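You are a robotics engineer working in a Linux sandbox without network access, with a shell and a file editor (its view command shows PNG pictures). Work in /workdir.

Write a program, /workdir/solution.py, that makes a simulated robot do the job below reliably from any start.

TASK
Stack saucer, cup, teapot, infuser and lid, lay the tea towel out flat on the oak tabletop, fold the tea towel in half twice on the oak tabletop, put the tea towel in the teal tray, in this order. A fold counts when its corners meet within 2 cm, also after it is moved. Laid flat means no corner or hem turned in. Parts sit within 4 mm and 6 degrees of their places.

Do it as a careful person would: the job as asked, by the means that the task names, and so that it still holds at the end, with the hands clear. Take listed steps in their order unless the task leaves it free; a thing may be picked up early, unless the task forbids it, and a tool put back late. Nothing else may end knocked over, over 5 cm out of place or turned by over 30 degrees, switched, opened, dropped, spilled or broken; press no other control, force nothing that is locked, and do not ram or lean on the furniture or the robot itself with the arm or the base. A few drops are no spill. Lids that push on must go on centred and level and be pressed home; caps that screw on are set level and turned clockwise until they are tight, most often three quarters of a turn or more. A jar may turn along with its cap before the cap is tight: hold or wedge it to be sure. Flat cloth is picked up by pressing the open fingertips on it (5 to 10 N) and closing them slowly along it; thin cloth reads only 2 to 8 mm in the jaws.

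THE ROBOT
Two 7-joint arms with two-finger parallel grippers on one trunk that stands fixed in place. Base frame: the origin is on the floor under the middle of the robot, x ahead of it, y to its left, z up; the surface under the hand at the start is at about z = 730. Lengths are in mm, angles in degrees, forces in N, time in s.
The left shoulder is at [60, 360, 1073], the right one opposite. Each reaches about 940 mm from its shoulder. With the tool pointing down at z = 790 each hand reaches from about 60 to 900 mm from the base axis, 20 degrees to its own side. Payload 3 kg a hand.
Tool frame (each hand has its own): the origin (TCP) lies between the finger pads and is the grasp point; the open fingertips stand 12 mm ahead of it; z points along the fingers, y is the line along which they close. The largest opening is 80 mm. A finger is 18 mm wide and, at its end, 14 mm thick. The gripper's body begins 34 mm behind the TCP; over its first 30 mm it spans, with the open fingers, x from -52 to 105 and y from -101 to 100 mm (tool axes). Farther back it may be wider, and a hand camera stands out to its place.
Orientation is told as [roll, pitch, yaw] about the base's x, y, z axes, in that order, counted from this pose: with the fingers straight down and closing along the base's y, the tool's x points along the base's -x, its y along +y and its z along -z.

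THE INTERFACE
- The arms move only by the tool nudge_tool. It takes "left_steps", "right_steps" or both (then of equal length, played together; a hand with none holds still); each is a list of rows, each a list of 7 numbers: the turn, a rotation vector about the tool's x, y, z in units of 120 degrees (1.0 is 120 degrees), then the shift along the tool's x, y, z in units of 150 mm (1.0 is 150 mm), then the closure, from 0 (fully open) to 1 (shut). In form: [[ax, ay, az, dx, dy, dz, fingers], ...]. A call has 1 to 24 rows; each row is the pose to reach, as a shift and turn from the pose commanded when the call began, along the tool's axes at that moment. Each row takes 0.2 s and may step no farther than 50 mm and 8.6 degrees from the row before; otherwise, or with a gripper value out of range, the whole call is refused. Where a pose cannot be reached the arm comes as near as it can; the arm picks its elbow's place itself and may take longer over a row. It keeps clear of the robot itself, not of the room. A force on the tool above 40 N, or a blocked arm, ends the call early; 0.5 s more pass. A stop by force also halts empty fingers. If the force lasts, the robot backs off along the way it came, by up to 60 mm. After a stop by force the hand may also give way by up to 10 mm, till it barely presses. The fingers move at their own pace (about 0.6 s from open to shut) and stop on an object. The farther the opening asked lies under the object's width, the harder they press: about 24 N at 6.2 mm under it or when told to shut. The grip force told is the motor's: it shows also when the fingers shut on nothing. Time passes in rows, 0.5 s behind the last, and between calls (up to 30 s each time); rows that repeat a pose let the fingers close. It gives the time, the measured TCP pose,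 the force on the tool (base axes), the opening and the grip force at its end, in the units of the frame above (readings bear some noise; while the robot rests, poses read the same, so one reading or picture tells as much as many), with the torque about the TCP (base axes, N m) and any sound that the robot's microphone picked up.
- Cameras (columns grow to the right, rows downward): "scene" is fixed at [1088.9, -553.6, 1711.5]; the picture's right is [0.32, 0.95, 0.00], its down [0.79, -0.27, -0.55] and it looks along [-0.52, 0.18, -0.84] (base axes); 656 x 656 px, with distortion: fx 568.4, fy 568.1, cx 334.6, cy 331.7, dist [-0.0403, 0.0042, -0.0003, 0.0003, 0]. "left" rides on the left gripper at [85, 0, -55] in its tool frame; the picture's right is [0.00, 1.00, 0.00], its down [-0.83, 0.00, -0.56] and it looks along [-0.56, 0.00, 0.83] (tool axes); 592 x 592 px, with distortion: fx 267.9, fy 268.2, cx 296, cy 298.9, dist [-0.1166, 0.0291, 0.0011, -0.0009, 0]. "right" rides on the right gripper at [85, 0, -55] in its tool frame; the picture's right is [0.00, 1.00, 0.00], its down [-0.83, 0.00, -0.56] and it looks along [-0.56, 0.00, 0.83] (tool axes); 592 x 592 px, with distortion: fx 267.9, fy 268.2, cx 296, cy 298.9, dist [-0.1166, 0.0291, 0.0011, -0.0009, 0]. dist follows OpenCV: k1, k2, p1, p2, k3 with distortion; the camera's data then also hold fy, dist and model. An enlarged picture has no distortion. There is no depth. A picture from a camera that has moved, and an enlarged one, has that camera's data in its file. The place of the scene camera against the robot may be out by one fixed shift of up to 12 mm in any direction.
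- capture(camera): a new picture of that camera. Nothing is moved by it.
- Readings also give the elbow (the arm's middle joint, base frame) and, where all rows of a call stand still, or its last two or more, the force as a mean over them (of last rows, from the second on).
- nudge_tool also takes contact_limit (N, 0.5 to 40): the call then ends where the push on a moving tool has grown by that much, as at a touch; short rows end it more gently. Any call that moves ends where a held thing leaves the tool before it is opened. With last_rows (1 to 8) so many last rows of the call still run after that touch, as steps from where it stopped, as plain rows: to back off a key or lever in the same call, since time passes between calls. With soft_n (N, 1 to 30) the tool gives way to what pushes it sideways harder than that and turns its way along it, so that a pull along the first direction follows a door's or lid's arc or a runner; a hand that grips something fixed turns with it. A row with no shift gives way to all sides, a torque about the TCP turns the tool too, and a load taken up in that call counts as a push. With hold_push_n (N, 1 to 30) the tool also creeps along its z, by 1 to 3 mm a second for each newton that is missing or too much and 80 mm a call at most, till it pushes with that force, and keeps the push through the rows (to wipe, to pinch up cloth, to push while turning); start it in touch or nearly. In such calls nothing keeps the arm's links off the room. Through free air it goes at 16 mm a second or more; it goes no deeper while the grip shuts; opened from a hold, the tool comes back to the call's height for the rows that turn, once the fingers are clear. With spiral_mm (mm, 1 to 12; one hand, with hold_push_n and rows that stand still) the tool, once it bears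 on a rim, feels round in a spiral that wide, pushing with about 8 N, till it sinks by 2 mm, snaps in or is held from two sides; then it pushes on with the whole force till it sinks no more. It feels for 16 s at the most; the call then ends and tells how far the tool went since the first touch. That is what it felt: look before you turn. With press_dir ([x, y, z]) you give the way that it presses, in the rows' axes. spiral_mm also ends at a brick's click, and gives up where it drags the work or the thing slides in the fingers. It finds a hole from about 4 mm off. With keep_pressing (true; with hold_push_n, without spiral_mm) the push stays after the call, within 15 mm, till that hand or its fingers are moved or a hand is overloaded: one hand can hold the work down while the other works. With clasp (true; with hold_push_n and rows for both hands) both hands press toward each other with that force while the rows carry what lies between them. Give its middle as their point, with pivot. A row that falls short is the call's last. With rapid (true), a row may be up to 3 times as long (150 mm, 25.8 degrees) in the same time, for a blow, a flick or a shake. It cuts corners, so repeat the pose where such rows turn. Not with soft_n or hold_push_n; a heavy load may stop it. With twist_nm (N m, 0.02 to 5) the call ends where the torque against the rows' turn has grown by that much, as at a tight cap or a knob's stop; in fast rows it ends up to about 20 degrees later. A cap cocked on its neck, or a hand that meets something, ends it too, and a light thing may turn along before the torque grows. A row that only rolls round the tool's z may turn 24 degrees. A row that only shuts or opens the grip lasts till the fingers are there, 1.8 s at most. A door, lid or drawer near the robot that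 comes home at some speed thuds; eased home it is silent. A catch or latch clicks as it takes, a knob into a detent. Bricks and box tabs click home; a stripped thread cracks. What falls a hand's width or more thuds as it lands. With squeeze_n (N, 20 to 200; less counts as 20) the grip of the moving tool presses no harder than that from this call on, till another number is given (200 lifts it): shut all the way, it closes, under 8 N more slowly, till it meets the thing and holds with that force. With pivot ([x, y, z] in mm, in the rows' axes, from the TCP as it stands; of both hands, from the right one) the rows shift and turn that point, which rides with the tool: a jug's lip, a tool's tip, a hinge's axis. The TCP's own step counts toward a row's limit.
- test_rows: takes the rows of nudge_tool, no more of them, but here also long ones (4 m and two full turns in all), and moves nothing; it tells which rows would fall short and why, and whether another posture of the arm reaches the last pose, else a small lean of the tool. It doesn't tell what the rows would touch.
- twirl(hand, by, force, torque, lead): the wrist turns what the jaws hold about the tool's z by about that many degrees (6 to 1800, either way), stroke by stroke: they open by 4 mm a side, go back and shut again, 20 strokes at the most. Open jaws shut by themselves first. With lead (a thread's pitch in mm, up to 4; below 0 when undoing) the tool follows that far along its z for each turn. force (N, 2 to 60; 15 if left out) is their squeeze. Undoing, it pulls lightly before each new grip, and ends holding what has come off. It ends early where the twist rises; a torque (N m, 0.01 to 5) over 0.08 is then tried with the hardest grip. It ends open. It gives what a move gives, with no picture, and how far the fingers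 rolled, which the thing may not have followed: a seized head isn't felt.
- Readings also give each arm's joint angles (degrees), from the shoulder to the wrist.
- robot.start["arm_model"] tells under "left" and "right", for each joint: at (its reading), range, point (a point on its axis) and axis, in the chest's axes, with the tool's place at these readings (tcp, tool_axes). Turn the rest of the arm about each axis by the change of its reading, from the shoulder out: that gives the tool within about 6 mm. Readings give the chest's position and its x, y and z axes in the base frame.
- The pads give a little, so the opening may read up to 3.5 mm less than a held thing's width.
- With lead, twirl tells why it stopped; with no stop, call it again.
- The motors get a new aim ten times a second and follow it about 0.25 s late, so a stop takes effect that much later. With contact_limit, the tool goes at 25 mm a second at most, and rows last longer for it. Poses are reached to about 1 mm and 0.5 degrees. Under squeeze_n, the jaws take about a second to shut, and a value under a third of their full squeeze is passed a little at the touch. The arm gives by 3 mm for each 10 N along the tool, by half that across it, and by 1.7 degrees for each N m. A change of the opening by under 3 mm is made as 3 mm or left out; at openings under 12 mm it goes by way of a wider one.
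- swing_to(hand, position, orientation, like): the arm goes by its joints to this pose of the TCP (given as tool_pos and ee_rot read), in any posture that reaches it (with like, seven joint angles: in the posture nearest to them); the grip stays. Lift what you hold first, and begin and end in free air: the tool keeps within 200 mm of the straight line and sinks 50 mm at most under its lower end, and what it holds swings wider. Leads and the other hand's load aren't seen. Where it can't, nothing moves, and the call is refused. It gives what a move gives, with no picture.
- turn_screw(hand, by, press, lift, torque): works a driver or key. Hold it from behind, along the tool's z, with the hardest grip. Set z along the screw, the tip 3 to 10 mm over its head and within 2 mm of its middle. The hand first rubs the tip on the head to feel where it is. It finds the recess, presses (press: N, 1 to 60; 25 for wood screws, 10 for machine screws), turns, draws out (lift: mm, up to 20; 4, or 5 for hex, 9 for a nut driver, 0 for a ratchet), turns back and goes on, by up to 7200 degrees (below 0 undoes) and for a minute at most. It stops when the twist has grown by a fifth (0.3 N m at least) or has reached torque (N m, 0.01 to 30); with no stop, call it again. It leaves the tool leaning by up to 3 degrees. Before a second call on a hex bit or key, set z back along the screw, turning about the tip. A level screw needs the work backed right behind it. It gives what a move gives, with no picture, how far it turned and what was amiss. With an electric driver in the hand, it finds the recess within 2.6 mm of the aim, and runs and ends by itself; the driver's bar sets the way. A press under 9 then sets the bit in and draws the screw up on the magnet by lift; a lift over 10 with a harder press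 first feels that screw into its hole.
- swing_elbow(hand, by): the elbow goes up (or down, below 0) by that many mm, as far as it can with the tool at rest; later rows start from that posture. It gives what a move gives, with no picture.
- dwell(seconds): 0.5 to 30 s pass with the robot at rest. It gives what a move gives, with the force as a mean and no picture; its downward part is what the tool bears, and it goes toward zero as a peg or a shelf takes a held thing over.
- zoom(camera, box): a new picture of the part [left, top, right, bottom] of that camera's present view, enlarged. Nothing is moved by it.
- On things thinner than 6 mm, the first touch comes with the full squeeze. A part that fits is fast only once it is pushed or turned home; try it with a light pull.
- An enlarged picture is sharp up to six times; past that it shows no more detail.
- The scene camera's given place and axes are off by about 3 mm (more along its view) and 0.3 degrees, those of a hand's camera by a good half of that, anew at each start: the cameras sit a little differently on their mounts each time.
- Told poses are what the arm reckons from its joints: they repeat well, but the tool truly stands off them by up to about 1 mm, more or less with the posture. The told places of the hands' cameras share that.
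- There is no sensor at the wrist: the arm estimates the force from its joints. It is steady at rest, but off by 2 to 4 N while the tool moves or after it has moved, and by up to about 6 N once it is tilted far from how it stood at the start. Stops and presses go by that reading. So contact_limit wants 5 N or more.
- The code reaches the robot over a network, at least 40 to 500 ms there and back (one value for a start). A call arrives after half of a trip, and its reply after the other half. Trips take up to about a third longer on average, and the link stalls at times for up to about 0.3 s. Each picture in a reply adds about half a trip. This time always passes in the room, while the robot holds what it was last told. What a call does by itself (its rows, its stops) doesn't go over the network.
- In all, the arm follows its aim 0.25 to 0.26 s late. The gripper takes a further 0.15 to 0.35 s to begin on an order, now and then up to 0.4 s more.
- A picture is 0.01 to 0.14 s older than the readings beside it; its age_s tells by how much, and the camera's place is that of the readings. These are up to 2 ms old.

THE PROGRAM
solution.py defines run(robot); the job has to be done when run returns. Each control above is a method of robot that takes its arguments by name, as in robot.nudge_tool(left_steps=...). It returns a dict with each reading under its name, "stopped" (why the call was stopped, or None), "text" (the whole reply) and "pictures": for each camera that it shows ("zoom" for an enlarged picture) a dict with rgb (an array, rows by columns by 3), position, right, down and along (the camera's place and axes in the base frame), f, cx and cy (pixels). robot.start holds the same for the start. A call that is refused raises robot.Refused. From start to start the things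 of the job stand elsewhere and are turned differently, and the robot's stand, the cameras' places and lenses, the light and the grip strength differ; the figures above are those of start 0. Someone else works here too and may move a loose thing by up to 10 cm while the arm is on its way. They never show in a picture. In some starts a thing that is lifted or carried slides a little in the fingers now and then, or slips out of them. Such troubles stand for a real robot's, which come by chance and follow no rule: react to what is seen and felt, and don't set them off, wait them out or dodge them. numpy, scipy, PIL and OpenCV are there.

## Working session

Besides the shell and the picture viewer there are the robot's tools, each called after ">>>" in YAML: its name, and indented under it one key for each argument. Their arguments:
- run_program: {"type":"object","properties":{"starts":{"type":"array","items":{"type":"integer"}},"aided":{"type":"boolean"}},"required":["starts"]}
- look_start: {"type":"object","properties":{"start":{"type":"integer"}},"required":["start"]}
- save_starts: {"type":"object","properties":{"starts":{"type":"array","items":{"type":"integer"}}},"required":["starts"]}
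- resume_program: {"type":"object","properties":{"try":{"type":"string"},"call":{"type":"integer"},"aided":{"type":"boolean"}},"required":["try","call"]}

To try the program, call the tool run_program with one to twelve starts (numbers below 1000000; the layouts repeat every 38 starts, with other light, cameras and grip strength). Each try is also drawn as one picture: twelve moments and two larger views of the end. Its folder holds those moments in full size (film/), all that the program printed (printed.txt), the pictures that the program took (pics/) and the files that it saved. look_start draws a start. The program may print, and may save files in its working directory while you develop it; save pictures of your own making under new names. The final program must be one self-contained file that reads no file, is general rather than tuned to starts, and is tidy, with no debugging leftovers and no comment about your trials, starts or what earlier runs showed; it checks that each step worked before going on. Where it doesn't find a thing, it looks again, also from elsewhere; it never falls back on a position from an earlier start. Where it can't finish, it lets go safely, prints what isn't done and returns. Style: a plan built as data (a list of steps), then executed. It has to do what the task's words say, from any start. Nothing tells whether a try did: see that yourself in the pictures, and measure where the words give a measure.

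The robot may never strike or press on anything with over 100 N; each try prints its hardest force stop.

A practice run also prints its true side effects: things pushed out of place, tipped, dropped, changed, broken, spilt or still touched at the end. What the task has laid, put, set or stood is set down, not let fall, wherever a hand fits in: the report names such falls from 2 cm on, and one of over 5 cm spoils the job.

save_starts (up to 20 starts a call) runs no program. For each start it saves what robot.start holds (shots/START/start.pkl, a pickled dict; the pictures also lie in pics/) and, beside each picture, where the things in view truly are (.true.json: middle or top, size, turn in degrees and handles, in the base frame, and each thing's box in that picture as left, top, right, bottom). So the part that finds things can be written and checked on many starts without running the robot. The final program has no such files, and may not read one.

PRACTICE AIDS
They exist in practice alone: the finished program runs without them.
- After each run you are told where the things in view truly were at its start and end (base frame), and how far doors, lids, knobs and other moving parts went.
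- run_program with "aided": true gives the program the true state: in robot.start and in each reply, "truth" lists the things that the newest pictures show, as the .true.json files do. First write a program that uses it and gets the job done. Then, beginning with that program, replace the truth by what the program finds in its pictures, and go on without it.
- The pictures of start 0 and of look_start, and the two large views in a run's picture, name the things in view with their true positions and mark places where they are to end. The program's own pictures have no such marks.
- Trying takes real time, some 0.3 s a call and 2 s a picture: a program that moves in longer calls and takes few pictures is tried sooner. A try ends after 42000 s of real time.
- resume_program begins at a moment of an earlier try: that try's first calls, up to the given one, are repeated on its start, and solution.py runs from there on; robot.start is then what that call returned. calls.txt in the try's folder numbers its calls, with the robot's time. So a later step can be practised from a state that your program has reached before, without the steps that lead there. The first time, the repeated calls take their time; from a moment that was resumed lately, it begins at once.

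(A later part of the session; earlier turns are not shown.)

```bash
cd /workdir; cat dev/cloth.py
```

```text
# ---------------------------------------------------------------- seeing the towel

TOWEL = np.array([392.0, 270.0])


def yellowness(view):
    red, yellow, _ = np.moveaxis(view.tones, -1, 0)
    return (ramp(yellow - red, 0.28, 0.62) * ramp(red, -0.2, -0.05)).astype(np.float32)


def outer_contour(mask):
    """The columns and rows round a mask's largest patch."""
    return max(cv2.findContours(mask.astype(np.uint8), cv2.RETR_EXTERNAL, cv2.CHAIN_APPROX_NONE)[0], key=len)[:, 0]


@dataclass
class Tip:
    """A pointed place of the outline, with ways to pinch it: a cost, the middle and the tool's yaw."""
    point: np.ndarray
    angle: float
    pinches: list


class Outline:
    """The towel as it shows from above: its area, its middle, and points 2 mm apart round its rim."""
    CELL = 1.5

    def __init__(self, views, table):
        points = table.grid(TABLE_HALF[0] + 45.0, TABLE_HALF[1], self.CELL, 2.0)[:-int(45.0 / self.CELL)]
        cover, count = pooled(views, [yellowness(view) for view in views], points)
        labels, number = ndimage.label(ndimage.binary_opening(ndimage.gaussian_filter(cover, 0.7) > 0.5))
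        sizes = np.bincount(labels.ravel(), minlength=2)[1:] * self.CELL ** 2
        if sizes.max() < 1500.0:
            raise Failed("the towel was not seen")
        mask = ndimage.binary_fill_holes(labels == np.argmax(sizes) + 1)
        self.area, self.middle = mask.sum() * self.CELL ** 2, points[mask].mean(0)
        columns, rows = outer_contour(mask).T
        rim = ndimage.gaussian_filter1d(points[rows, columns], 1.0, axis=0, mode="wrap")
        length = np.cumsum(norm(rim - np.roll(rim, 1, 0)))
        chosen = np.searchsorted(length, np.arange(0.0, length[-1], 2.0))
        self.rim, self.sure = rim[chosen], ndimage.binary_erosion(count > 0, iterations=3, border_value=1)[rows, columns][chosen]
        if np.cross(self.rim, np.roll(self.rim, -1, 0))[:, 2].sum() < 0:
            self.rim, self.sure = self.rim[::-1], self.sure[::-1]
        self.rim += np.cross(unit(np.roll(self.rim, -2, 0) - np.roll(self.rim, 2, 0)), UP) * self.CELL / 2

    def tips(self):
        rim, count = self.rim, len(self.rim)
        ahead, behind = np.roll(rim, -18, 0) - rim, np.roll(rim, 18, 0) - rim
        angle = (heading(behind) - heading(ahead)) % 360.0
        sharpest = (angle == ndimage.minimum_filter1d(angle, 31, mode="wrap")) & (angle < 140.0)
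        tips = []
        for i in np.flatnonzero(sharpest & ndimage.minimum_filter1d(self.sure, 31, mode="wrap")):
            pinches = []
            for way in (1, -1):
                near, middle, far, across = (rim[(i + way * k) % count] for k in (4, 15, 27, -15))
                inward = np.cross(UP, unit(far - near)) * way
                point = middle + inward * min(12.0, norm(across - middle) / 2)
                pinches += [(abs(skew) / 4.0, point, heading(inward) + skew) for skew in (0.0, -20.0, 20.0)]
            inward = unit(unit(ahead[i]) + unit(behind[i]))
            pinches += [(12.0, rim[i] + inward * 34.0, heading(inward) + 90.0), (18.0, rim[i] + inward * 34.0, heading(inward))]
            tips.append(Tip(rim[i], angle[i], pinches))
        return tips

    def box(self, angle):
        """The frame and the size of the rectangle that the rim follows, with u nearest to this heading."""
        centre, _, turned = cv2.minAreaRect(self.rim[:, :2].astype(np.float32))
        frame = Frame((*centre, 0.0), angle + wrap(turned - angle, 90.0))
        for _ in range(3):
            local = frame.local(self.rim)[:, :2]
            half, sides, slopes = np.abs(local).max(0), np.zeros((2, 2)), []
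            for axis, sign in product((0, 1), (-1, 1)):
                on = (local[:, axis] * sign > half[axis] / 2) & (np.abs(local[:, 1 - axis]) < 0.7 * half[1 - axis])
                along, out = local[on, 1 - axis], local[on, axis]
                if on.sum() < 10:
                    return frame, 2 * half
                sides[axis, (sign + 1) // 2] = np.median(out)
                slopes.append((np.polyfit(along, out, 1)[0] * (1 if axis else -1), half[1 - axis] ** 2))
            slope = np.average(np.array(slopes)[:, 0], weights=np.array(slopes)[:, 1])
            frame = Frame(frame.at(*sides.mean(1)), frame.angle + np.degrees(np.arctan(slope)))
        return frame, sides[:, 1] - sides[:, 0]

    def edges_across(self, frame, u, band=25.0):
        """Where the rim lies on both sides of a frame's u axis, near this place along it."""
        local = frame.local(self.rim)
        near = local[np.abs(local[:, 0] - u) < band, 1]
        if not (np.any(near < 0) and np.any(near > 0)):
            raise Failed("the towel has lost its shape")
        return np.array([np.median(near[near < 0]), np.median(near[near > 0])])

    def dents(self, frame, size):
        """How far the rim stays from each corner of a rectangle, and its deepest dent anywhere."""
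        corners = frame.at(size[0] / 2 * np.array([-1, -1, 1, 1]), size[1] / 2 * np.array([-1, 1, -1, 1]), 2.0)
        return norm(self.rim - corners[:, None]).min(1), -frame.outside(size / 2, self.rim).min()

    def bluntness(self, frame, size):
        """How far the rim stays from the point where its two straight runs would meet, at each corner."""
        local, gaps = frame.local(self.rim)[:, :2], []
        for signs in product((-1, 1), repeat=2):
            inside = size / 2 - local * signs
            runs = [inside[(inside[:, axis] < 25.0) & (np.abs(inside[:, 1 - axis] - 42.0) < 17.0), axis] for axis in (0, 1)]
            gaps.append(norm(inside - [np.median(run) for run in runs]).min() if all(map(len, runs)) else np.inf)
        return np.array(gaps)


def see_towel(job, closely=False):
    """The outline of the towel on the table. Closely takes two looks from right above it."""
    views = []
    for place in (job.towel, job.table.at(-120.0, -150.0), job.table.at(-120.0, 120.0), job.table.at(100.0, 0.0)):
        if closely and not views:
            hand = job.hover(place, 360.0)
            views.append(job.capture(hand))
            job.turn_half_round(hand)
            views.append(job.capture(hand))
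        else:
            views.append(job.look(place, 430.0))
        try:
            outline = Outline(views, job.table)
        except Failed:
            continue
        job.towel = outline.middle
        note('towel', outline)
        if outline.sure.mean() > 0.97 or len(views) > 3:
            return outline
    raise Lost("the towel was not found")


def scene_width(job, frame):
    """How wide the scene camera shows the towel across a frame's u axis, near its centre, where no arm hides it."""
    view, points = job.capture("scene"), frame.grid(30.0, 220.0, 5.0, 2.0)
    cover, seen = view.sample(yellowness(view), points)
    for hand in HANDS:
        offsets = posed_balls(hand, *job.rig.aim[hand]) - points[..., None, :]
        seen &= np.all(norm(np.cross(offsets, unit(view.origin - points)[..., None, :])) > BALLS + 15.0, -1)
    hidden = ~seen & (np.abs(frame.local(points)[..., 1]) < TOWEL[1] / 2)
    note('hidden', hidden.mean())
    return 5.0 * np.median(np.sum((cover > 0.5) & seen | hidden, 1))


def gathered_width(job, frame, size):
    """The greatest width across a frame's u axis that the cameras of the pinching hands show of the towel."""
    points, widths = frame.grid(size[0] / 2 - 12.0, 160.0, 2.0, 3.0), [0.0]
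    ends = np.abs(frame.local(points[0])[:, 1]) > 91.0
    for view in map(job.capture, HANDS):
        cover, seen = (x[:, ends] for x in view.sample(yellowness(view), points))
        rows = 182.0 + 2.0 * np.sum((cover > 0.5) & seen, 1)
        widths.append(ndimage.median_filter(rows, 7, mode="nearest").max())
        note('rows', rows[::8].astype(int))
    return max(widths)


def lower_tips(view, guess):
    """Rays to the lowest places of the hanging towel's outline in a picture, with the outline's angle at each.

    Cloth seen edge-on is pale, so the outline takes in whatever is faintly yellow and joins the plainly yellow part.
    """
    across = np.cross(unit(at_height(guess - view.origin, 0.0)), UP)
    points = guess + np.arange(-200.0, 200.0)[:, None] * across + np.arange(-150.0, 310.0)[:, None, None] * UP
    tones, seen = view.sample(view.tones, points)
    red, yellow, _ = np.moveaxis(tones, -1, 0)
    labels = ndimage.label(seen & (yellow - red > 0.45) & (red > -0.1))[0]
    plain = np.isin(labels, np.flatnonzero(np.bincount(labels.ravel())[1:] > 300) + 1)
    if not plain.any():
        raise Failed("the hanging towel was not seen")
    tint, away = yellow - 0.7 * np.abs(red), ndimage.distance_transform_edt(~plain)
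    faint = seen & (away < 55.0) & (tint > np.median(tint[(away > 25.0) & (away < 90.0)]) + 0.1)
    tips = []
    for mask in (plain, faint | plain):
        labels = ndimage.label(mask, np.ones((3, 3)))[0]
        rim = outer_contour(labels == np.argmax(np.bincount(labels[plain])))
        before, after = (unit(np.roll(rim, way * 14, 0) - rim) for way in (1, -1))
        angle = np.degrees(np.arccos(np.clip(np.sum(before * after, -1), -1.0, 1.0)))
        height = rim[:, 1] + angle / 8.0
        lowest = (height == ndimage.minimum_filter1d(height, 41, mode="wrap")) & (height < height.min() + 70.0)
        tips += [(unit(points[rim[i, 1], rim[i, 0]] - view.origin), angle[i])
                 for i in sorted(np.flatnonzero(lowest), key=height.take)[:3]]
    return tips


def lowest_point(views, guess):
    """The lowest place of the hanging towel on which the views agree, and whether it is plainly a corner."""
    sightings, options = [[(view.origin, *tip) for tip in lower_tips(view, guess)] for view in views], []
    for some in [sightings, *combinations(sightings, 2)]:
        for origins, rays, angles in (zip(*tips) for tips in product(*some)):
            off_ray = [np.eye(3) - np.outer(ray, ray) for ray in rays]
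            point = np.linalg.solve(sum(off_ray), sum(x @ origin for x, origin in zip(off_ray, origins)))
            apart = max(norm(x @ (point - origin)) for x, origin in zip(off_ray, origins))
            doubt = 8.0 * apart if some is sightings else 24.0 * apart + 60.0
            cost = point[2] + doubt + max(angles) / 4.0 + IMPOSSIBLE * (norm(point - guess) > 330.0)
            options.append((cost, point, doubt < 100.0 and max(angles) < 130.0))
    return min(options, key=lambda option: option[0])[1:]


# ---------------------------------------------------------------- handling cloth

@dataclass
class Grip:
    """How to pinch: the push, the fingers' gap when set down and when the pleat stands, their rise then, their last gap.

    A fold is held lightly, since a hard squeeze makes the layers slide on each other.
    """
    push: float
    gap: float
    narrow: float
    rise: float
    shut: float


NIP = Grip(9.0, 42.0, 14.0, 3.0, 0.0)
WIDE_NIP = Grip(9.0, 56.0, 16.0, 3.0, 0.0)
ONE_LAYER = Grip(9.0, 50.0, 18.0, 3.5, 3.3)
TWO_LAYERS = Grip(16.0, 54.0, 20.0, 2.0, 1.5)
SCOOP = Grip(9.0, 60.0, 22.0, 3.0, 0.0)


def clear_of_trays(job, points):
    return np.minimum(job.tray.outside(TRAY_HALF, points), job.tea_tray.outside(TEA_TRAY_HALF, points))


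def clear_of_china(job, points, radius=0.0):
    """How far points, or level discs round them, are from the tea things with their handles."""
    room = np.inf
    for part, placing in job.placings.items():
        reach = max([part.radius] + [r for r, _ in part.limbs]) / 2 + part.radius / 2
        beside = norm((points - placing.foot)[..., :2]) - reach - radius
        room = np.minimum(room, np.maximum(beside, points[..., 2] - placing.foot[2] - part.height))
    return room


def arm_room(job, hand, p, axes):
    """How far a whole arm stays above the trays and off the tea things."""
    undersides = posed_balls(hand, p, axes) - UP * BALLS[:, None]
    return min(clear_of_china(job, undersides, BALLS).min(), undersides[:, 2].min() - TABLE_Z - TRAY_RIM)


def asides(stage):
    """How two hands that are close lean their tools toward each other, which keeps the arms apart.

    Hands that stand back to back, with their cameras outward, need little of that.
    """
    if len(stage) == 1:
        return dict.fromkeys(stage, 0.0)
    line = at_height(stage["right"][0] - stage["left"][0], 0.0)
    inward = {"left": unit(line), "right": -unit(line)}
    backs = sum(ramp(np.sum(bearing(stage[hand][1]) * inward[hand], -1), 0.8, 0.95) for hand in HANDS)
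    lean = 0.36 * ramp(304.0 - 62.0 * backs - norm(line), 0.0, 55.0)
    return {hand: inward[hand] * lean[..., None] for hand in HANDS}


def poses_of(stage):
    return {hand: (stage[hand][0], leant_for_reach(hand, *stage[hand], aside)) for hand, aside in asides(stage).items()}


def headroom(job, p, pointing, yaw):
    """How far the lower corners of the gripper's body stay above the table and off the trays."""
    camera, across = tool_sides(pointing, yaw)
    corners = np.array([p - 34.0 * pointing + x * camera + y * across for x, y, z in HAND_BODY if z == -34.0])
    heights = corners[..., 2] - TABLE_Z
    return np.min([np.maximum(frame.outside(half, corners), heights - top) for frame, half, top in (
        (job.table, TABLE_HALF, 0.0), (job.tray, TRAY_HALF, TRAY_RIM + 6.0), (job.tea_tray, TEA_TRAY_HALF, TEA_TRAY_RIM + 6.0))], (0, 1))


def stage_cost(job, stage, upright=30.0):
    """The cost of hands at places, given as {hand: (positions, yaws)} for any number of candidates at once."""
    cost, arms = 0.0, []
    for hand, aside in asides(stage).items():
        p, yaw = stage[hand]
        pointing, reached = pointing_for_reach(hand, p, aside)
        arms.append(arm_balls(hand, p, pointing, yaw))
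        cost = cost + upright * (1.0 - np.sum(pointing * unit(aside - UP), -1)) + ~reached * IMPOSSIBLE
        cost = cost + lacking(160.0 - np.abs(wrist_roll(hand, p, yaw)), 25.0, 4.0) + column_cost(arms[-1])
        room = clear_of_china(job, arms[-1][..., :6, :] - UP * 35.0, 45.0).min(-1)
        cost = cost + lacking(room, 35.0, 4.0) + lacking(room, 20.0, 1.0)
        cost = cost + lacking(headroom(job, p, pointing, yaw), 11.0, 0.3)
        for frame, half, rim in ((job.tray, TRAY_HALF, TRAY_RIM), (job.tea_tray, TEA_TRAY_HALF, TEA_TRAY_RIM)):
            cost = cost + lacking(np.maximum(frame.outside(half, p), p[..., 2] - TABLE_Z - rim + 28.0), 55.0, 1.5)
        cost = cost + lacking(p[..., 0], 230.0) + lacking(-job.table.local(p)[..., 0], 125.0 - TABLE_HALF[0], 2.0)
    return cost + crowding(*arms, *(SHOULDER[other(hand)][None] for hand in stage if len(stage) == 1))


def candidate(index, shape, stage):
    """One candidate's stage out of a stage of many."""
    return {hand: (np.broadcast_to(p, (*shape, 3))[index], np.broadcast_to(yaw, shape)[index])
            for hand, (p, yaw) in stage.items()}


def legs_through(job, stages):
    """Legs through stages, with the tools leant for reach. Two hands turn round each other without parting."""
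    now = {hand: (p, yaw_of(axes)) for hand, (p, axes) in job.rig.aim.items()}
    legs = []
    for stage in stages:
        rolls = {hand: [wrist_roll(hand, *now[hand]), wrist_roll(hand, *stage[hand])] for hand in stage}
        parts = max(max(abs(rolls[hand][1] - rolls[hand][0]) / 60.0, norm(p - now[hand][0]) / 170.0)
                    for hand, (p, _) in stage.items())
        for share in np.linspace(0.0, 1.0, int(parts) + 2)[1:]:
            places = {hand: now[hand][0] + (p - now[hand][0]) * share for hand, (p, _) in stage.items()}
            if len(stage) == 2:
                spans = [at_height(x["left"][0] - x["right"][0], 0.0) for x in (now, stage)]
                angle = heading(spans[0]) + wrap(heading(spans[1]) - heading(spans[0])) * share
                half = bearing(angle) * np.interp(share, (0, 1), norm(spans)) / 2
                middle = (places["left"] + places["right"]) / 2
                places = {hand: at_height(middle + half * side, places[hand][2]) for hand, side in zip(HANDS, (1, -1))}
            legs.append(poses_of({hand: (p, np.interp(share, (0, 1), rolls[hand]) - wrist_roll(hand, p, 0.0))
                                  for hand, p in places.items()}))
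        now.update(stage)
    return legs


def choose(job, what, costs, legs_of):
    """The index of the cheapest candidate whose legs clear everything and pass a dry run."""
    order, posts = np.argsort(costs, axis=None), job.posts()
    for flat in order[RANKS[RANKS < len(order)]]:
        index = np.unravel_index(flat, costs.shape)
        if costs[index] < IMPOSSIBLE:
            legs = legs_of(index)
            rows = job.rig.samples(legs, 60.0, 30.0)[1:]
            room = min(job.clearance(p, axes, 20.0, posts) for row in rows for p, axes, _ in row.values())
            note('choose', what[:22], costs[index], room, [(hand[0], job.table.local(p).astype(int), int(wrap(yaw_of(y) - job.table.angle))) for hand, (p, y) in legs[-1].items()] if room > 8 else '')
            if room > 8.0 and job.rig.can(legs):
                return index
    raise Failed("no way was found to " + what)


def convey(job, stages, step=40.0):
    """Takes the cloth through stages and checks that the hands still have it."""
    arrived = job.rig.play(legs_through(job, stages), step=step, persist=4)
    note('convey', 'towel')
    if not all(job.holds(hand) for stage in stages for hand in stage):
        raise Failed("the towel slipped out of the fingers")
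    if not arrived:
        raise Failed("the hands did not get through with the towel")


def raised(job, hands, h):
    """The stage in which the hands have risen, if need be, to a height above the table."""
    aims = {hand: job.rig.aim[hand] for hand in hands}
    return {hand: (at_height(p, max(p[2], TABLE_Z + h)), yaw_of(axes)) for hand, (p, axes) in aims.items()}


def press_poses(job, hand, ways, gap):
    """Costs and poses for setting both fingertips on the cloth, from ways to do so: a cost, the middle and the yaw."""
    posts, options = job.posts(), []
    for (extra, point, yaw), half_turn, lean in product(ways, (0.0, 180.0), (0.0, 10.0, -10.0, 20.0, -20.0, 30.0, -30.0)):
        axes = tool_axes(yaw + half_turn, lean)
        p = at_height(point, TABLE_Z + 2.0 - TIP * axes[2, 2] + 9.0 * abs(axes[2, 0]))
        cost = extra + job.pose_cost(hand, p, axes, gap, posts) + abs(lean)
        if cost < IMPOSSIBLE:
            options.append((cost + job.turn_cost(hand, p, axes) / 4, {hand: (p, axes)}))
    return options


def press_pairs(job, ways, gap):
    """The same for both hands at once, from each hand's ways."""
    options = [press_poses(job, hand, ways[hand], gap) for hand in HANDS]
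    if not all(options):
        return []
    left, right = (np.array([posed_balls(hand, *poses[hand]) for _, poses in some]) for hand, some in zip(HANDS, options))
    crowds = crowding(left[:, None], right) / 2
    return [(a[0] + b[0] + crowd, {**a[1], **b[1]})
            for (a, b), crowd in zip(product(*options), crowds.ravel()) if crowd < IMPOSSIBLE / 2]


def reachable(job, options, gap):
    """The poses of the cheapest option (cost, {hand: pose}) that a dry run finds a way to, and up from."""
    options = sorted((option for option in options if option[0] < IMPOSSIBLE), key=lambda option: option[0])
    for rank in RANKS[RANKS < len(options)]:
        poses = options[rank][1]
        job.park(*(hand for hand in HANDS if hand not in poses or rank > 2))
        above = {hand: (p + UP * 60.0, axes, gap) for hand, (p, axes) in poses.items()}
        lifted = poses_of({hand: (p + UP * 140.0, yaw_of(axes)) for hand, (p, axes) in poses.items()})
        if job.rig.can(job.legs_to(above) + [poses, lifted]):
            note('reach', rank, options[rank][0], [(hand[0], job.table.local(p)[:2], yaw_of(axes) - job.table.angle, np.degrees(np.arccos(-axes[2, 2] * 0.999999))) for hand, (p, axes) in poses.items()])
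            return poses
    raise Failed("the hands do not get to the towel")


def press(job, poses, gap, force, narrow=None):
    """Presses the open fingertips on the cloth at poses ({hand: (position, axes)}) and may slowly change their gap."""
    rig, job.outline = job.rig, None
    job.go({hand: (p + UP * 60.0, axes, gap) for hand, (p, axes) in poses.items()})
    rig.play([{hand: (p + UP * h,) for hand, (p, _) in poses.items()} for h in (12.0, 4.0)], step=26.0)
    downs = {hand: -axes[2] for hand, (_, axes) in poses.items()}
    alike = np.ptp(list(downs.values()), axis=0).max() < 0.2
    for hands in [list(poses)] if alike else [[hand] for hand in poses]:
        legs = [dict(dict.fromkeys(hands, ()), rows=6)]
        if narrow:
            legs.append(dict(dict.fromkeys(hands, (None, None, narrow)), rows=int(abs(gap - narrow) / 4.0)))
        rig.play(legs, persist=2, hold_push_n=force, press_dir=[float(x) for x in unit(sum(downs[hand] for hand in hands))])


def pinch(job, poses, grip):
    """Gathers a pleat at poses, takes the pressure off and closes on it. Tells whether every hand has it."""
    rig = job.rig
    job.cornered -= set(poses)
    press(job, poses, grip.gap, grip.push, grip.narrow)
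    note('gathered', 'towel')
    rig.play([dict({hand: (rig.aim[hand][0] + UP * (grip.rise + 0.45 * grip.push),) for hand in poses}, rows=2)], persist=1)
    rig.settle(*poses)
    rig.play([dict(dict.fromkeys(poses, (None, None, grip.shut)), rows=3), dict.fromkeys(poses, ())], persist=2)
    note('pinch', [(rig.width(hand), rig.reading[hand + '_finger_force']) for hand in poses], 'towel')
    return all(job.holds(hand) for hand in poses)


def release(job, hands, gap=50.0, onward=()):
    """Opens the hands and lifts them away, after going onward through any stages, which tips the pleat over."""
    rig = job.rig
    if not hands:
        return
    job.cornered -= set(hands)
    rig.play([dict.fromkeys(hands, (None, None, gap))])
    legs = legs_through(job, onward) or [{hand: (rig.aim[hand][0] + UP * 8.0,) for hand in hands}]
    rig.play(legs + [{hand: (pose[0] + UP * 80.0,) for hand, pose in legs[-1].items()}], step=30.0, persist=2)


def stretch(job, longest):
    """Parts the hands slowly until the cloth between them is taut. Gives how far apart they then are."""
    rig = job.rig
    span = rig.aim["left"][0] - rig.aim["right"][0]
    outward = unit(span) * max(longest - norm(span), 6.0) / 2
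    stage = {hand: (rig.aim[hand][0] + outward * side, yaw_of(rig.aim[hand][1])) for hand, side in zip(HANDS, (1, -1))}
    rig.play([poses_of(stage)], step=10.0, contact_limit=6.0)
    note('stretch', norm(rig.pose("left")[0] - rig.pose("right")[0]), 'towel')
    return norm(rig.pose("left")[0] - rig.pose("right")[0])
```

```bash
cd /workdir; sed -n 1,270p dev/towel.py
```

```text
# ---------------------------------------------------------------- finding corners in the air

DIAGONAL = 456.0


def beside(tip, toward, back, up, lean):
    return tip - bearing(toward) * back + UP * up, tool_axes(toward, lean)


def approach(hand, tip):
    """The heading along which a hand can best reach up to a point in the air."""
    swing = np.interp(norm((tip - SHOULDER[hand])[:2]), (350.0, 550.0, 650.0, 750.0), (80.0, 60.0, 42.0, 36.0))
    return azimuth(hand, tip) + (swing if hand == "right" else -swing)


def looking_poses(hand, tip):
    side = 1.0 if hand == "right" else -1.0
    return [beside(tip, approach(hand, tip) + side * swing, 215.0, 110.0, 85.0) for swing in (22.0, 0.0, -22.0)]


def reaching_poses(tip, toward):
    """Poses that bring the fingers, pointing upward, round a hanging corner from below."""
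    return [beside(tip, toward, *place) for place in ((170.0, -30.0, 120.0), (15.0, -40.0, 125.0), (0.0, 20.0, 125.0))]


def legs_to_look(job, hand, tip):
    first, *rest = looking_poses(hand, tip)
    return [{hand: pose} for pose in job.rig.route(hand, job.rig.aim[hand], first, OPEN) + rest]


def hang_up(job, holder, twist):
    """Lifts the towel clear of the table, to where the other hand can reach its lower end. Gives that place."""
    taker, options = other(holder), []
    for u, v, h in product(np.arange(-200.0, -39.0, 40.0), np.arange(-100.0, 101.0, 40.0), (300.0, 345.0, 390.0)):
        tip = job.table.at(u, v, h)
        if pointing_for_reach(holder, tip + UP * DIAGONAL)[1]:
            room = min(arm_room(job, taker, *pose) for pose in reaching_poses(tip, approach(taker, tip))[:2])
            distance = norm((tip - SHOULDER[taker])[:2])
            options.append((norm(tip - job.table.at(-100.0, -20.0, 300.0)) / 10.0 + lacking(room, 60.0, 5.0)
                            + lacking(130.0, abs(distance - 570.0), 20.0), tip))
    options.sort(key=lambda option: option[0])
    for rank in RANKS[RANKS < len(options)]:
        tip = options[rank][1]
        toward = approach(taker, tip)
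        stages = [raised(job, [holder], 300.0), {holder: (tip + UP * DIAGONAL, toward + 180.0 + twist)}]
        reaching = [{taker: pose} for pose in reaching_poses(tip, toward)]
        if job.rig.can(legs_through(job, stages) + legs_to_look(job, taker, tip) + reaching):
            note('station', holder, rank, options[rank][0], job.table.local(tip))
            convey(job, stages)
            return tip
    raise Failed("no place was found to hang the towel")


def find_lowest_corner(job, hand, guess):
    """Looks at the hanging towel from three sides, and again if it ends far from the guess or not plainly in a corner."""
    for last in (False, True):
        legs, views = legs_to_look(job, hand, guess), []
        if not job.rig.can(legs):
            break
        for part in (legs[:-2], legs[-2:-1], legs[-1:]):
            job.rig.play(part + [{hand: ()}])
            views.append(job.rig.capture(hand))
            note('look', 'low')
        tip, is_corner = lowest_point(views, guess)
        note('lowest', tip, 'low', is_corner, 'length', norm(tip - job.rig.aim[other(hand)][0]))
        if abs(tip[2] - guess[2]) < 110.0 and (is_corner or last):
            return tip, is_corner
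        guess = at_height(guess, np.clip(tip[2] - 30.0, guess[2] + 10.0, guess[2] + 170.0))
    raise Failed("the lower end of the hanging towel was not found")


def levelling_legs(job, taker, tip, toward):
    """Legs that swing two hands from one above the other to side by side, with the tools turning downward."""
    holder = other(taker)
    top = job.rig.aim[holder][0]
    span, legs = np.clip(norm(top - tip) - 70.0, 250.0, 370.0), []
    for share in (1 / 3, 2 / 3, 1.0):
        line = bearing(toward) * np.sin(share * np.pi / 2) + UP * np.cos(share * np.pi / 2)
        middle = at_height((top + tip) / 2, np.interp(share, (0, 1), ((top + tip)[2] / 2, tip[2] + 120.0)))
        legs.append(poses_of({taker: (middle - line * span / 2, toward), holder: (middle + line * span / 2, toward + 180.0)}))
        if share < 1.0:
            legs[-1][taker] = beside(middle - line * span / 2, toward, 0.0, 0.0, 125.0 * (1.0 - share))
    return legs


def take_lowest_corner(job, holder, twist):
    """Hangs the towel from one hand and takes its lowest corner with the other. Gives how far down that hung."""
    rig, taker = job.rig, other(holder)
    tip, is_corner = find_lowest_corner(job, taker, hang_up(job, holder, twist))
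    length = norm(tip - rig.aim[holder][0])
    for swing in (0.0, 12.0, -12.0, 24.0, -24.0):
        toward = approach(taker, tip) + swing
        poses, levelling = reaching_poses(tip, toward), levelling_legs(job, taker, tip, toward)
        if min(arm_room(job, taker, *pose) for pose in poses) > 10.0 and rig.can([{taker: pose} for pose in poses] + levelling):
            break
    else:
        raise Failed("the hand does not get to the hanging corner")
    rig.move(taker, *poses[:2])
    rig.move(taker, poses[2], (), (None, None, 0.0), step=22.0)
    note('air', swing, rig.width(taker), 'held', rig.capture(taker))
    if not job.holds(taker):
        rig.move(taker, (None, None, OPEN), *poses[1::-1], looking_poses(taker, tip)[1])
        raise Failed("the hanging corner was not gripped")
    if not rig.play(levelling, step=40.0, persist=3) or not all(map(job.holds, HANDS)):
        raise Failed("the towel slipped out of the fingers")
    note('level', 'held')
    job.cornered = job.cornered | {taker} if is_corner else job.cornered - {taker}
    return length


def hand_over(job, keeper):
    """Brings both hands close together high above the table and lets one of them go."""
    rig, hand, path = job.rig, other(keeper), ((0.0, 630.0),)
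    lays = lays_over(job, np.arange(-260.0, -19.0, 40.0), np.arange(-100.0, 121.0, 40.0), np.arange(-150.0, -29.0, 20.0), 1.0)
    here = {hand: p for hand, (p, _) in rig.aim.items()}
    costs = sum(norm(p - here[hand]) for hand, (p, _) in lays.stages(250.0, path)[0].items()) / 30.0
    costs += lacking(-job.table.outside(TABLE_HALF, lays.at(0.0, 0.0)), 100.0)
    with suppress(Failed):
        convey(job, best_lay(job, "hand the towel over", lays, costs, 250.0, path).stages(250.0, path))
    rig.move(hand, (None, None, OPEN))
    p, axes = rig.aim[hand]
    p = p + unit(p - rig.aim[keeper][0]) * 130.0
    rig.move(hand, (p, leant_for_reach(hand, p, yaw_of(axes))))


# ---------------------------------------------------------------- laying the towel out

SHORT_SPAN = 295.0
FLAT_AT = -73.0
CROWN = ((253.0, 275.0), (245.0, 215.0), (125.0, 150.0), (0.0, 62.0))
SPREAD = ((405.0, 425.0), (400.0, 392.0), (280.0, 320.0), (125.0, 180.0), (50.0, 108.0), (15.0, 62.0), (0.0, 40.0))


def pinching_cost(job, hand, points, spread):
    """A cost for how badly a hand could pinch at points that may turn out so far from these."""
    return (lacking(spare_reach(hand, at_height(points, TABLE_Z + 14.0)), spread - 15.0)
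            + lacking(clear_of_trays(job, points), spread + 45.0, 4.0)
            + lacking(-job.table.outside(TABLE_HALF, points), spread + 15.0, 4.0)
            + lacking(clear_of_china(job, points), spread + 70.0, 6.0))


class Lays:
    """Ways for both hands to lay the towel down, moving square to the line between them with the cloth trailing.

    Each has the middle between the hands at its end, the heading from the left hand to the right one, and each
    hand's yaw against that line.
    """

    def __init__(self, *fields):
        self.fields = np.broadcast_arrays(*fields)
        self.x, self.y, self.angle, self.side, *self.grips = self.fields

    def __getitem__(self, index):
        return Lays(*(field[index] for field in self.fields))

    def at(self, along, back, h=0.0):
        middle = np.stack([self.x, self.y, np.full_like(self.x, TABLE_Z + h)], -1)
        return middle + bearing(self.angle) * along + bearing(self.angle + 90.0 * self.side) * back

    def onward(self):
        return self.angle - 90.0 * self.side

    def stages(self, span, path):
        return [{hand: (self.at(way * span / 2, back, h), self.angle + grip)
                 for hand, way, grip in zip(HANDS, (-1, 1), self.grips)} for back, h in path]


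def lays_over(job, us, vs, angles, side):
    u, v, angle = (x.ravel() for x in np.meshgrid(us, vs, angles))
    return Lays(*job.table.at(u, v).T[:2], job.table.angle + angle, side, 0.0, 0.0)


def best_lay(job, what, lays, costs, span, path, twisting=None):
    """Chooses among lays with their costs, and with yaws that twist the cloth little more than is asked by hand."""
    aim = job.rig.aim
    line = heading(aim["right"][0] - aim["left"][0])
    asked = [(twisting or {}).get(hand, 0.0) for hand in HANDS]
    reach = sum(lacking(spare_reach(hand, p), -60.0, 20.0)
                for stage in lays.stages(span, path[::3]) for hand, (p, _) in stage.items())
    best = np.argsort(costs + reach)[:120, None, None]
    twists = np.meshgrid(*[np.arange(-90.0, 91.0, 30.0)] * 2)
    lays = Lays(*lays[best].fields[:4], *(yaw_of(aim[hand][1]) - line + x + twist for hand, x, twist in zip(HANDS, asked, twists)))
    stages = lays.stages(span, path)
    costs = costs[best] + sum((twist / 20.0) ** 2 for twist in twists) + sum(stage_cost(job, x) for x in stages) / 3
    for hand, x in zip(HANDS, asked):
        roll = wrist_roll(hand, *stages[0][hand]) - wrist_roll(hand, aim[hand][0], yaw_of(aim[hand][1]))
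        costs += IMPOSSIBLE * (np.abs(roll - x) > 190.0)
    lift = raised(job, HANDS, 200.0)
    return lays[choose(job, what, costs, lambda index: legs_through(job, [lift] + lays[index].stages(span, path)))]


def hang_taut(job, lay, path, longest):
    """Lifts the towel to the start of a path and pulls it taut. Gives how far apart the hands then are."""
    span = norm(job.rig.aim["left"][0] - job.rig.aim["right"][0])
    convey(job, [raised(job, HANDS, 200.0)] + lay.stages(np.clip(span - 15.0, 190.0, longest - 85.0), path[:1]))
    return stretch(job, longest)


def across_line(pinches, line):
    """Ways to pinch, with a cost where the pleat would not run along a line."""
    return [(cost + 12.0 * np.sin(np.radians(yaw - heading(line))) ** 2, point, yaw) for cost, point, yaw in pinches]


def take_two(job, pairs):
    """Pinches the best of some pairs (cost, tip, tip) with both hands. Tells whether they got to one."""
    options = []
    for cost, *tips in pairs:
        for order in (tips, tips[::-1]):
            line = order[1].point - order[0].point
            ways = {hand: across_line(tip.pinches, line) for hand, tip in zip(HANDS, order)}
            turned = lacking(70.0, abs(wrap(heading(line) - job.table.angle + 90.0)), 4.0)
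            lifted = crowding(*(arm_balls(hand, tip.point + UP * 200.0, -UP, heading(line)) for hand, tip in zip(HANDS, order)))
            options += [(cost + more + turned + lifted, poses) for more, poses in press_pairs(job, ways, NIP.gap)]
    try:
        poses = reachable(job, [option for option in options if option[0] < 300.0], NIP.gap)
    except Failed:
        return False
    if not pinch(job, poses, NIP):
        raise Failed("the towel was not gripped by both hands")
    return True


def take_anywhere(job, outline):
    """Pinches the towel with one hand, at best on a square corner far from its middle."""
    ways = [(cost + abs(tip.angle - 90.0) / 6.0 + (240.0 - norm(tip.point - outline.middle)) / 4.0, point, yaw)
            for tip in outline.tips() for cost, point, yaw in tip.pinches]
    ways += [(110.0, outline.middle, yaw) for yaw in (0.0, 60.0, 120.0)]
    if not pinch(job, reachable(job, [x for hand in HANDS for x in press_poses(job, hand, ways, NIP.gap)], NIP.gap), NIP):
        raise Failed("the towel was not gripped")


def next_corner(lays, keeper, back=158.0):
    """Where the corner a short edge from the keeper's lies, once the towel hung by its diagonal has been trailed."""
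    return lays.at(105.0 if keeper == "right" else -105.0, back)


def edge_cost(job, keeper, held, yaw, corner, spread):
    """The cost of pinching a corner while the keeper holds the one next to it."""
    hand, line = other(keeper), heading(held - corner)
    pinches = [stage_cost(job, {hand: (at_height(corner, TABLE_Z + 14.0), line + half_turn), keeper: (held, yaw)})
               for half_turn in (0.0, 180.0)]
    return pinching_cost(job, hand, corner, spread) + np.minimum(*pinches) / 2


def crown_plans(job):
    """For each hand as the keeper: the least cost, and the ways with their costs, to trail the two free corners.

    Which of them comes out on top changes with the keeper and with the way of trailing, so a choice that has
    failed is not made again at once.
    """
    grid = np.meshgrid(np.arange(-220.0, 161.0, 20.0), np.arange(-180.0, 101.0, 20.0), np.arange(-135.0, -44.0, 15.0), (1.0, -1.0))
    u, v, angle, side = (x.ravel() for x in grid)
    every = Lays(*job.table.at(u, v).T[:2], job.table.angle + angle, side, 0.0, 180.0)
    plans = []
    for keeper in HANDS:
        touchdown = next_corner(every, keeper, CROWN[1][0] + 15.0)
        costs = lacking(np.minimum(-job.table.outside(TABLE_HALF, touchdown), clear_of_trays(job, touchdown)), 50.0, 4.0)
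        costs += np.abs(angle + 90.0) / 10.0 + 60.0 * (keeper not in job.cornered) + 70.0 * (winding(keeper, side) == job.winding)
        for (back, h), along in product(CROWN, np.linspace(-230.0, 230.0, 9)):
            hem = every.at(along, back, h - min(h, 222.0, 380.0 - 1.45 * abs(along)))
            costs += lacking(clear_of_china(job, hem), 45.0, 5.0)
        best = np.argsort(costs + pinching_cost(job, other(keeper), next_corner(every, keeper), 40.0))[:900]
        lays = every[best]
        stages = lays.stages(450.0, CROWN)
        costs = costs[best] + edge_cost(job, keeper, *stages[-1][keeper], next_corner(lays, keeper), 40.0)
        whole = costs + sum(stage_cost(job, stages[i]) for i in (0, 2, 3)) / 3
        best = np.argsort(whole)[:100]
        plans.append((whole.min(), keeper, lays[best], costs[best]))
```

```bash
cd /workdir; sed -n 271,521p dev/towel.py
```

```text
    return plans


def winding(keeper, side):
    return side if keeper == "left" else -side


def lay_crown(job, keeper, lays, costs):
    """Pulls the diagonal taut and trails the corners that hang below it on the table.

    Gives where the corner next to the keeper should lie.
    """
    lay = best_lay(job, "hang the towel by its diagonal", lays, costs, 450.0, CROWN)
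    span = hang_taut(job, lay, CROWN, 475.0) - 8.0
    note('crown', 'held', keeper, lay.side)
    if span > 454.0:
        job.cornered = set(HANDS)
    convey(job, lay.stages(span, CROWN), step=30.0)
    job.winding = winding(keeper, lay.side)
    return next_corner(lay, keeper)


def lean_away(job, keeper, place):
    """Leans the keeper's tool so that its arm leaves room over a place."""
    p, axes = job.rig.aim[keeper]
    for aside in (0.5, 0.25):
        leant = leant_for_reach(keeper, p, yaw_of(axes), unit(at_height(place - p, 0.0)) * aside)
        if job.clearance(p, leant, 0.0, job.posts()) > 20.0 and job.rig.can([{keeper: (p, leant)}]):
            job.rig.move(keeper, (p, leant))
            return


def make_room(job, keeper, corner):
    """Moves the keeper so that the other hand can pinch a corner, drawing that along if need be. Gives its new place."""
    job.park(other(keeper))
    p, axes = job.rig.aim[keeper]
    places = Frame(p, 0.0).grid(160.0, 160.0, 20.0, 62.0)
    away = at_height(places - corner, 0.0)
    drawn = np.maximum(norm(away) - 238.0, 0.0)
    corners = corner + unit(away) * drawn[..., None]
    stage = {keeper: (places, yaw_of(axes) + wrap(heading(away) - heading(p - corner)))}
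    costs = edge_cost(job, keeper, *stage[keeper], corners, 15.0) + norm(places - p) / 8.0 + drawn / 5.0 + lacking(norm(away), 215.0)
    index = choose(job, "make room at the towel's corner", costs, lambda index: legs_through(job, [candidate(index, costs.shape, stage)]))
    convey(job, [candidate(index, costs.shape, stage)], step=25.0)
    return corners[index]


def take_next_corner(job, keeper, place):
    """Lets the other hand go and pinches with it the corner that lies near a place."""
    hand, grip, cramped = other(keeper), NIP, False
    for _ in range(3):
        lean_away(job, keeper, place)
        release(job, [hand] if job.rig.gap[hand] < OPEN else [])
        held = at_height(job.rig.aim[keeper][0], TABLE_Z)
        tips = Outline([job.look(place, 340.0)], job.table).tips()
        note('tips', job.table.local(place), [(job.table.local(tip.point)[:2].astype(int), int(tip.angle)) for tip in tips], 'towel')
        tips = [tip for tip in tips if 125.0 < norm(tip.point - held) < 280.0 and norm(tip.point - place) < 100.0 and tip.angle < 125.0]
        if not tips:
            raise Failed("the towel's next corner did not show")
        tip = min(tips, key=lambda tip: norm(tip.point - place) + 2.0 * abs(tip.angle - 90.0))
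        options = press_poses(job, hand, across_line(tip.pinches, tip.point - held), grip.gap)
        try:
            poses = reachable(job, [option for option in options if cramped or option[0] < 110.0], grip.gap)
        except Failed:
            place, cramped = make_room(job, keeper, tip.point), True
            continue
        if pinch(job, poses, grip):
            return
        place, grip = tip.point, WIDE_NIP
    raise Failed("the towel's next corner was not gripped")


def lane(job):
    """The line between the trays, as a place along the table's v, that the towel is best laid along and folded on."""
    vs = np.arange(-120.0, 120.0, 4.0)
    lines = job.table.at(np.linspace(-270.0, 120.0, 14), vs[:, None])
    room = clear_of_trays(job, lines).min(1)
    costs = lacking(room, TOWEL[1] / 2 + 45.0, 20.0) + lacking(room, TOWEL[1] / 2 + 10.0, 1.0)
    costs += creasing_cost(job, job.table.at(FLAT_AT, vs), np.full_like(vs, job.table.angle + 90.0), TOWEL[1]) / 4.0
    return vs[np.argmin(costs)]


def spread(job, keeper=None):
    """Draws the towel by the two held corners onto the table, and lets them drop just past its near edge.

    If it does not come out in its full width, a corner that was taken in the air may be twisted: it is turned.
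    """
    middle = lane(job)
    lays = lays_over(job, np.arange(-342.0, -279.0, 12.0), middle + np.arange(-48.0, 25.0, 12.0), -90.0, 1.0)
    u, v, _ = job.table.local(lays.at(0.0, 0.0)).T
    costs = np.abs(u + 318.0) / 2.0 + np.abs(v - middle) / 2.0
    costs += lacking(clear_of_trays(job, job.table.at(-100.0, v)), TOWEL[1] / 2 + 10.0, 3.0)
    for twist in (0.0, -150.0, 300.0) if keeper else (0.0,):
        lay = best_lay(job, "spread the towel", lays, costs, 235.0, SPREAD, {keeper: twist * job.winding})
        span = hang_taut(job, lay, SPREAD, SHORT_SPAN + 10.0)
        if span > SHORT_SPAN:
            raise Failed("the hands did not have a short edge of the towel")
        note('edge', 'held', keeper, twist * job.winding, [int(wrap(g)) for g in lay.grips])
        convey(job, lay.stages(span - 6.0, SPREAD), step=30.0)
        job.towel = lay.at(0.0, 200.0)
        width = scene_width(job, Frame(lay.at(0.0, 275.0), job.table.angle))
        note('share', width, 'towel')
        if width > TOWEL[1] - 35.0:
            break
    else:
        raise Failed("the towel did not open on the table")
    job.winding = 0.0
    apart = lay.stages(span + 60.0, ((-8.0, 48.0),))
    clear = all(job.clearance(*pose, 50.0, job.posts()) > 15.0 for pose in poses_of(apart[0]).values())
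    release(job, HANDS, 50.0, apart * clear)


def slide(job, ways, shift, turned=0.0):
    """Presses on the cloth in one of some ways (a cost, the middle, the yaw) and slides it, turning as well."""
    posts, options = job.posts(), []
    for hand in HANDS:
        for cost, poses in press_poses(job, hand, ways, OPEN):
            p, axes = poses[hand]
            final = turn(UP, turned) @ axes
            if abs(wrist_roll(hand, p + shift, yaw_of(final)) - wrist_roll(hand, p, yaw_of(axes)) - turned) < 120.0:
                options.append((cost + job.pose_cost(hand, p + shift, final, OPEN, posts), poses))
    poses = reachable(job, options, OPEN)
    (hand, (_, axes)), = poses.items()
    press(job, poses, OPEN, 6.5)
    job.rig.move(hand, (job.rig.aim[hand][0] + shift, turn(UP, turned) @ axes), (), step=13.0, swing=7.0,
                 hold_push_n=6.5, press_dir=[float(x) for x in -axes[2]])
    release(job, [hand], OPEN)


def draw_onto_table(job):
    """Draws the towel by its far end until the near end has come up over the table's edge."""
    outline = see_towel(job)
    note('laid', outline, 'towel')
    u, v, _ = job.table.local(outline.rim).T
    if u.max() < -170.0:
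        raise Failed("too little of the towel lay on the table")
    middles = [np.mean([v[band].min(), v[band].max()]) if band.any() else 0.0
               for band in (np.abs(u - u.max() + 60.0) < 30.0, np.abs(u + 240.0) < 20.0)]
    end = np.median(u[(u > u.max() - 90.0) & (np.abs(v - middles[0]) < 60.0) | (u == u.max())])
    skew = np.clip(np.degrees(np.arctan2(middles[0] - middles[1], max(end + 180.0, 150.0))), -10.0, 10.0)
    point = job.table.at(end - 20.0, middles[0])
    goal = job.table.at(FLAT_AT + TOWEL[0] / 2 - 20.0, np.clip(lane(job), middles[0] - 25.0, middles[0] + 25.0))
    note('draw', skew, job.table.local(point), job.table.local(goal))
    slide(job, [(0.0, point, job.table.angle + skew)], goal - point, -skew)
    job.towel = goal - job.table.u * 180.0


def set_down_cloth(job):
    """Opens the hands, after laying whatever cloth they hold on the free part of the table."""
    holders = sorted((hand for hand in HANDS if job.holds(hand)), key=lambda hand: spare_reach(hand, job.table.at(-100.0, 0.0, 50.0)))
    release(job, [hand for hand in HANDS if hand not in holders[-1:] and job.rig.gap[hand] < OPEN], OPEN)
    for hand in holders[-1:]:
        job.park(other(hand))
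        ends = job.table.grid(200.0, 120.0, 20.0)[:, :, None]
        yaws = yaw_of(job.rig.aim[hand][1]) + np.array([0.0, -60.0, 60.0])
        stages = [{hand: (ends + job.table.u * u + UP * h, yaws)} for u, h in ((160.0, 470.0), (150.0, 330.0), (0.0, 35.0))]
        costs = sum(stage_cost(job, stage) for stage in stages) + norm(ends - job.table.at(-150.0, -20.0)) / 5.0
        costs += lacking(clear_of_china(job, ends), 130.0) + lacking(-job.table.outside(TABLE_HALF, ends), 80.0)
        lift = raised(job, [hand], 300.0)

        def legs_of(index):
            return legs_through(job, [lift] + [candidate(index, costs.shape, stage) for stage in stages])

        with suppress(Failed):
            job.rig.play(legs_of(choose(job, "set the towel down", costs, legs_of)), step=35.0, persist=4)
        job.towel = at_height(job.rig.aim[hand][0], TABLE_Z) + job.table.u * 80.0
        release(job, [hand], OPEN)


def short_edges(outline):
    """Pairs of square corners, with costs, that lie a short edge apart on a towel that is mostly open."""
    pairs = []
    for a, b in combinations(outline.tips(), 2):
        flaws = abs(norm(a.point - b.point) - TOWEL[1]), abs(a.angle - 90.0), abs(b.angle - 90.0)
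        depth = abs(np.cross(unit(a.point - b.point), outline.middle - a.point)[2])
        if outline.area > 0.65 * TOWEL.prod() and flaws[0] < 40.0 and max(flaws[1:]) < 22.0 and depth > 145.0:
            pairs.append((sum(flaws) / 2.0, a, b))
    return pairs


def take_short_edge(job):
    """From the towel in one hand or both, gets to both holding the ends of a short edge. Gives the keeper."""
    holder = max((hand for hand in HANDS if job.holds(hand)), key=lambda hand: hand in job.cornered)
    for count in range(4):
        if job.holds(other(holder)):
            hand_over(job, holder)
        elif job.rig.gap[other(holder)] < OPEN:
            release(job, [other(holder)], OPEN)
            job.park(other(holder))
        length = take_lowest_corner(job, holder, (-70.0, 0.0, 70.0)[job.rounds % 3])
        holder = other(holder)
        if length > 410.0 - 10.0 * count:
            plans = crown_plans(job)
            cost, keeper, lays, costs = min(plans, key=lambda plan: plan[0])
            note('crown cost', [plan[0] for plan in plans], sorted(job.cornered), job.winding)
            if keeper in job.cornered or count:
                take_next_corner(job, keeper, lay_crown(job, keeper, lays, costs))
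                return keeper
    raise Failed("the towel did not hang open")


def far_edge(job, outline):
    """The same for the far end of a towel that is nearly flat. Spread by that end, it is turned over."""
    frame, size = outline.box(job.table.angle)
    tips = []
    for side in (-1.0, 1.0):
        point = outline.rim[np.argmin(norm(outline.rim - frame.at(size[0] / 2, side * size[1] / 2)))]
        middle = point - frame.u * 30.0 - frame.v * side * 12.0
        tips.append(Tip(point, 90.0, [(abs(skew) / 4.0, middle, frame.angle + 90.0 + skew) for skew in (0.0, -20.0, 20.0)]))
    nearly_flat = outline.area > 0.85 * TOWEL.prod() and size[0] > size[1] and norm(tips[0].point - tips[1].point) > 215.0
    return [(0.0, *tips)] * bool(nearly_flat)


def open_out(job):
    """One round of getting a short edge into the hands and spreading the towel by it."""
    job.rounds, keeper = job.rounds + 1, None
    if len(job.free_hands()) < 2:
        keeper = take_short_edge(job)
    elif job.respread < 2 and (take_two(job, far_edge(job, job.outline))
                               or job.respread == 0 and take_two(job, short_edges(job.outline))):
        job.respread += 1
    else:
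        job.respread = 0
        take_anywhere(job, job.outline)
        keeper = take_short_edge(job)
    spread(job, keeper)
    draw_onto_table(job)


def lies_flat(job):
    """Looks at the towel from right above and tells whether it lies on the tabletop with nothing turned in."""
    job.outline = see_towel(job, closely=True)
    frame, size = job.outline.box(job.table.angle)
    corners, deepest = job.outline.dents(frame, size)
    note('flat', job.table.local(frame.centre), frame.angle - job.table.angle, size, corners, deepest, job.outline.bluntness(frame, size), 'towel')
    on_top = job.table.outside(TABLE_HALF, job.outline.rim).max() < 6.0 and clear_of_trays(job, job.outline.rim).min() > -6.0
    straight = np.all(size > TOWEL - 6.0) and corners.max() < 18.0 and deepest < 13.0
    return on_top and straight and job.outline.bluntness(frame, size).max() < 7.0


def lay_flat(job):
    """Opens the towel out once, from however it lies or hangs, and checks it."""
    if len(job.failures) > 2 and len(set(job.failures[-3:])) == 1:
        job.failures.clear()
        set_down_cloth(job)
    if len(job.free_hands()) == 2:
        release(job, [hand for hand in HANDS if job.rig.gap[hand] < OPEN], OPEN)
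        job.outline = job.outline or see_towel(job)
    open_out(job)
    if not lies_flat(job):
        raise Failed("a corner or hem of the towel is turned in")
```

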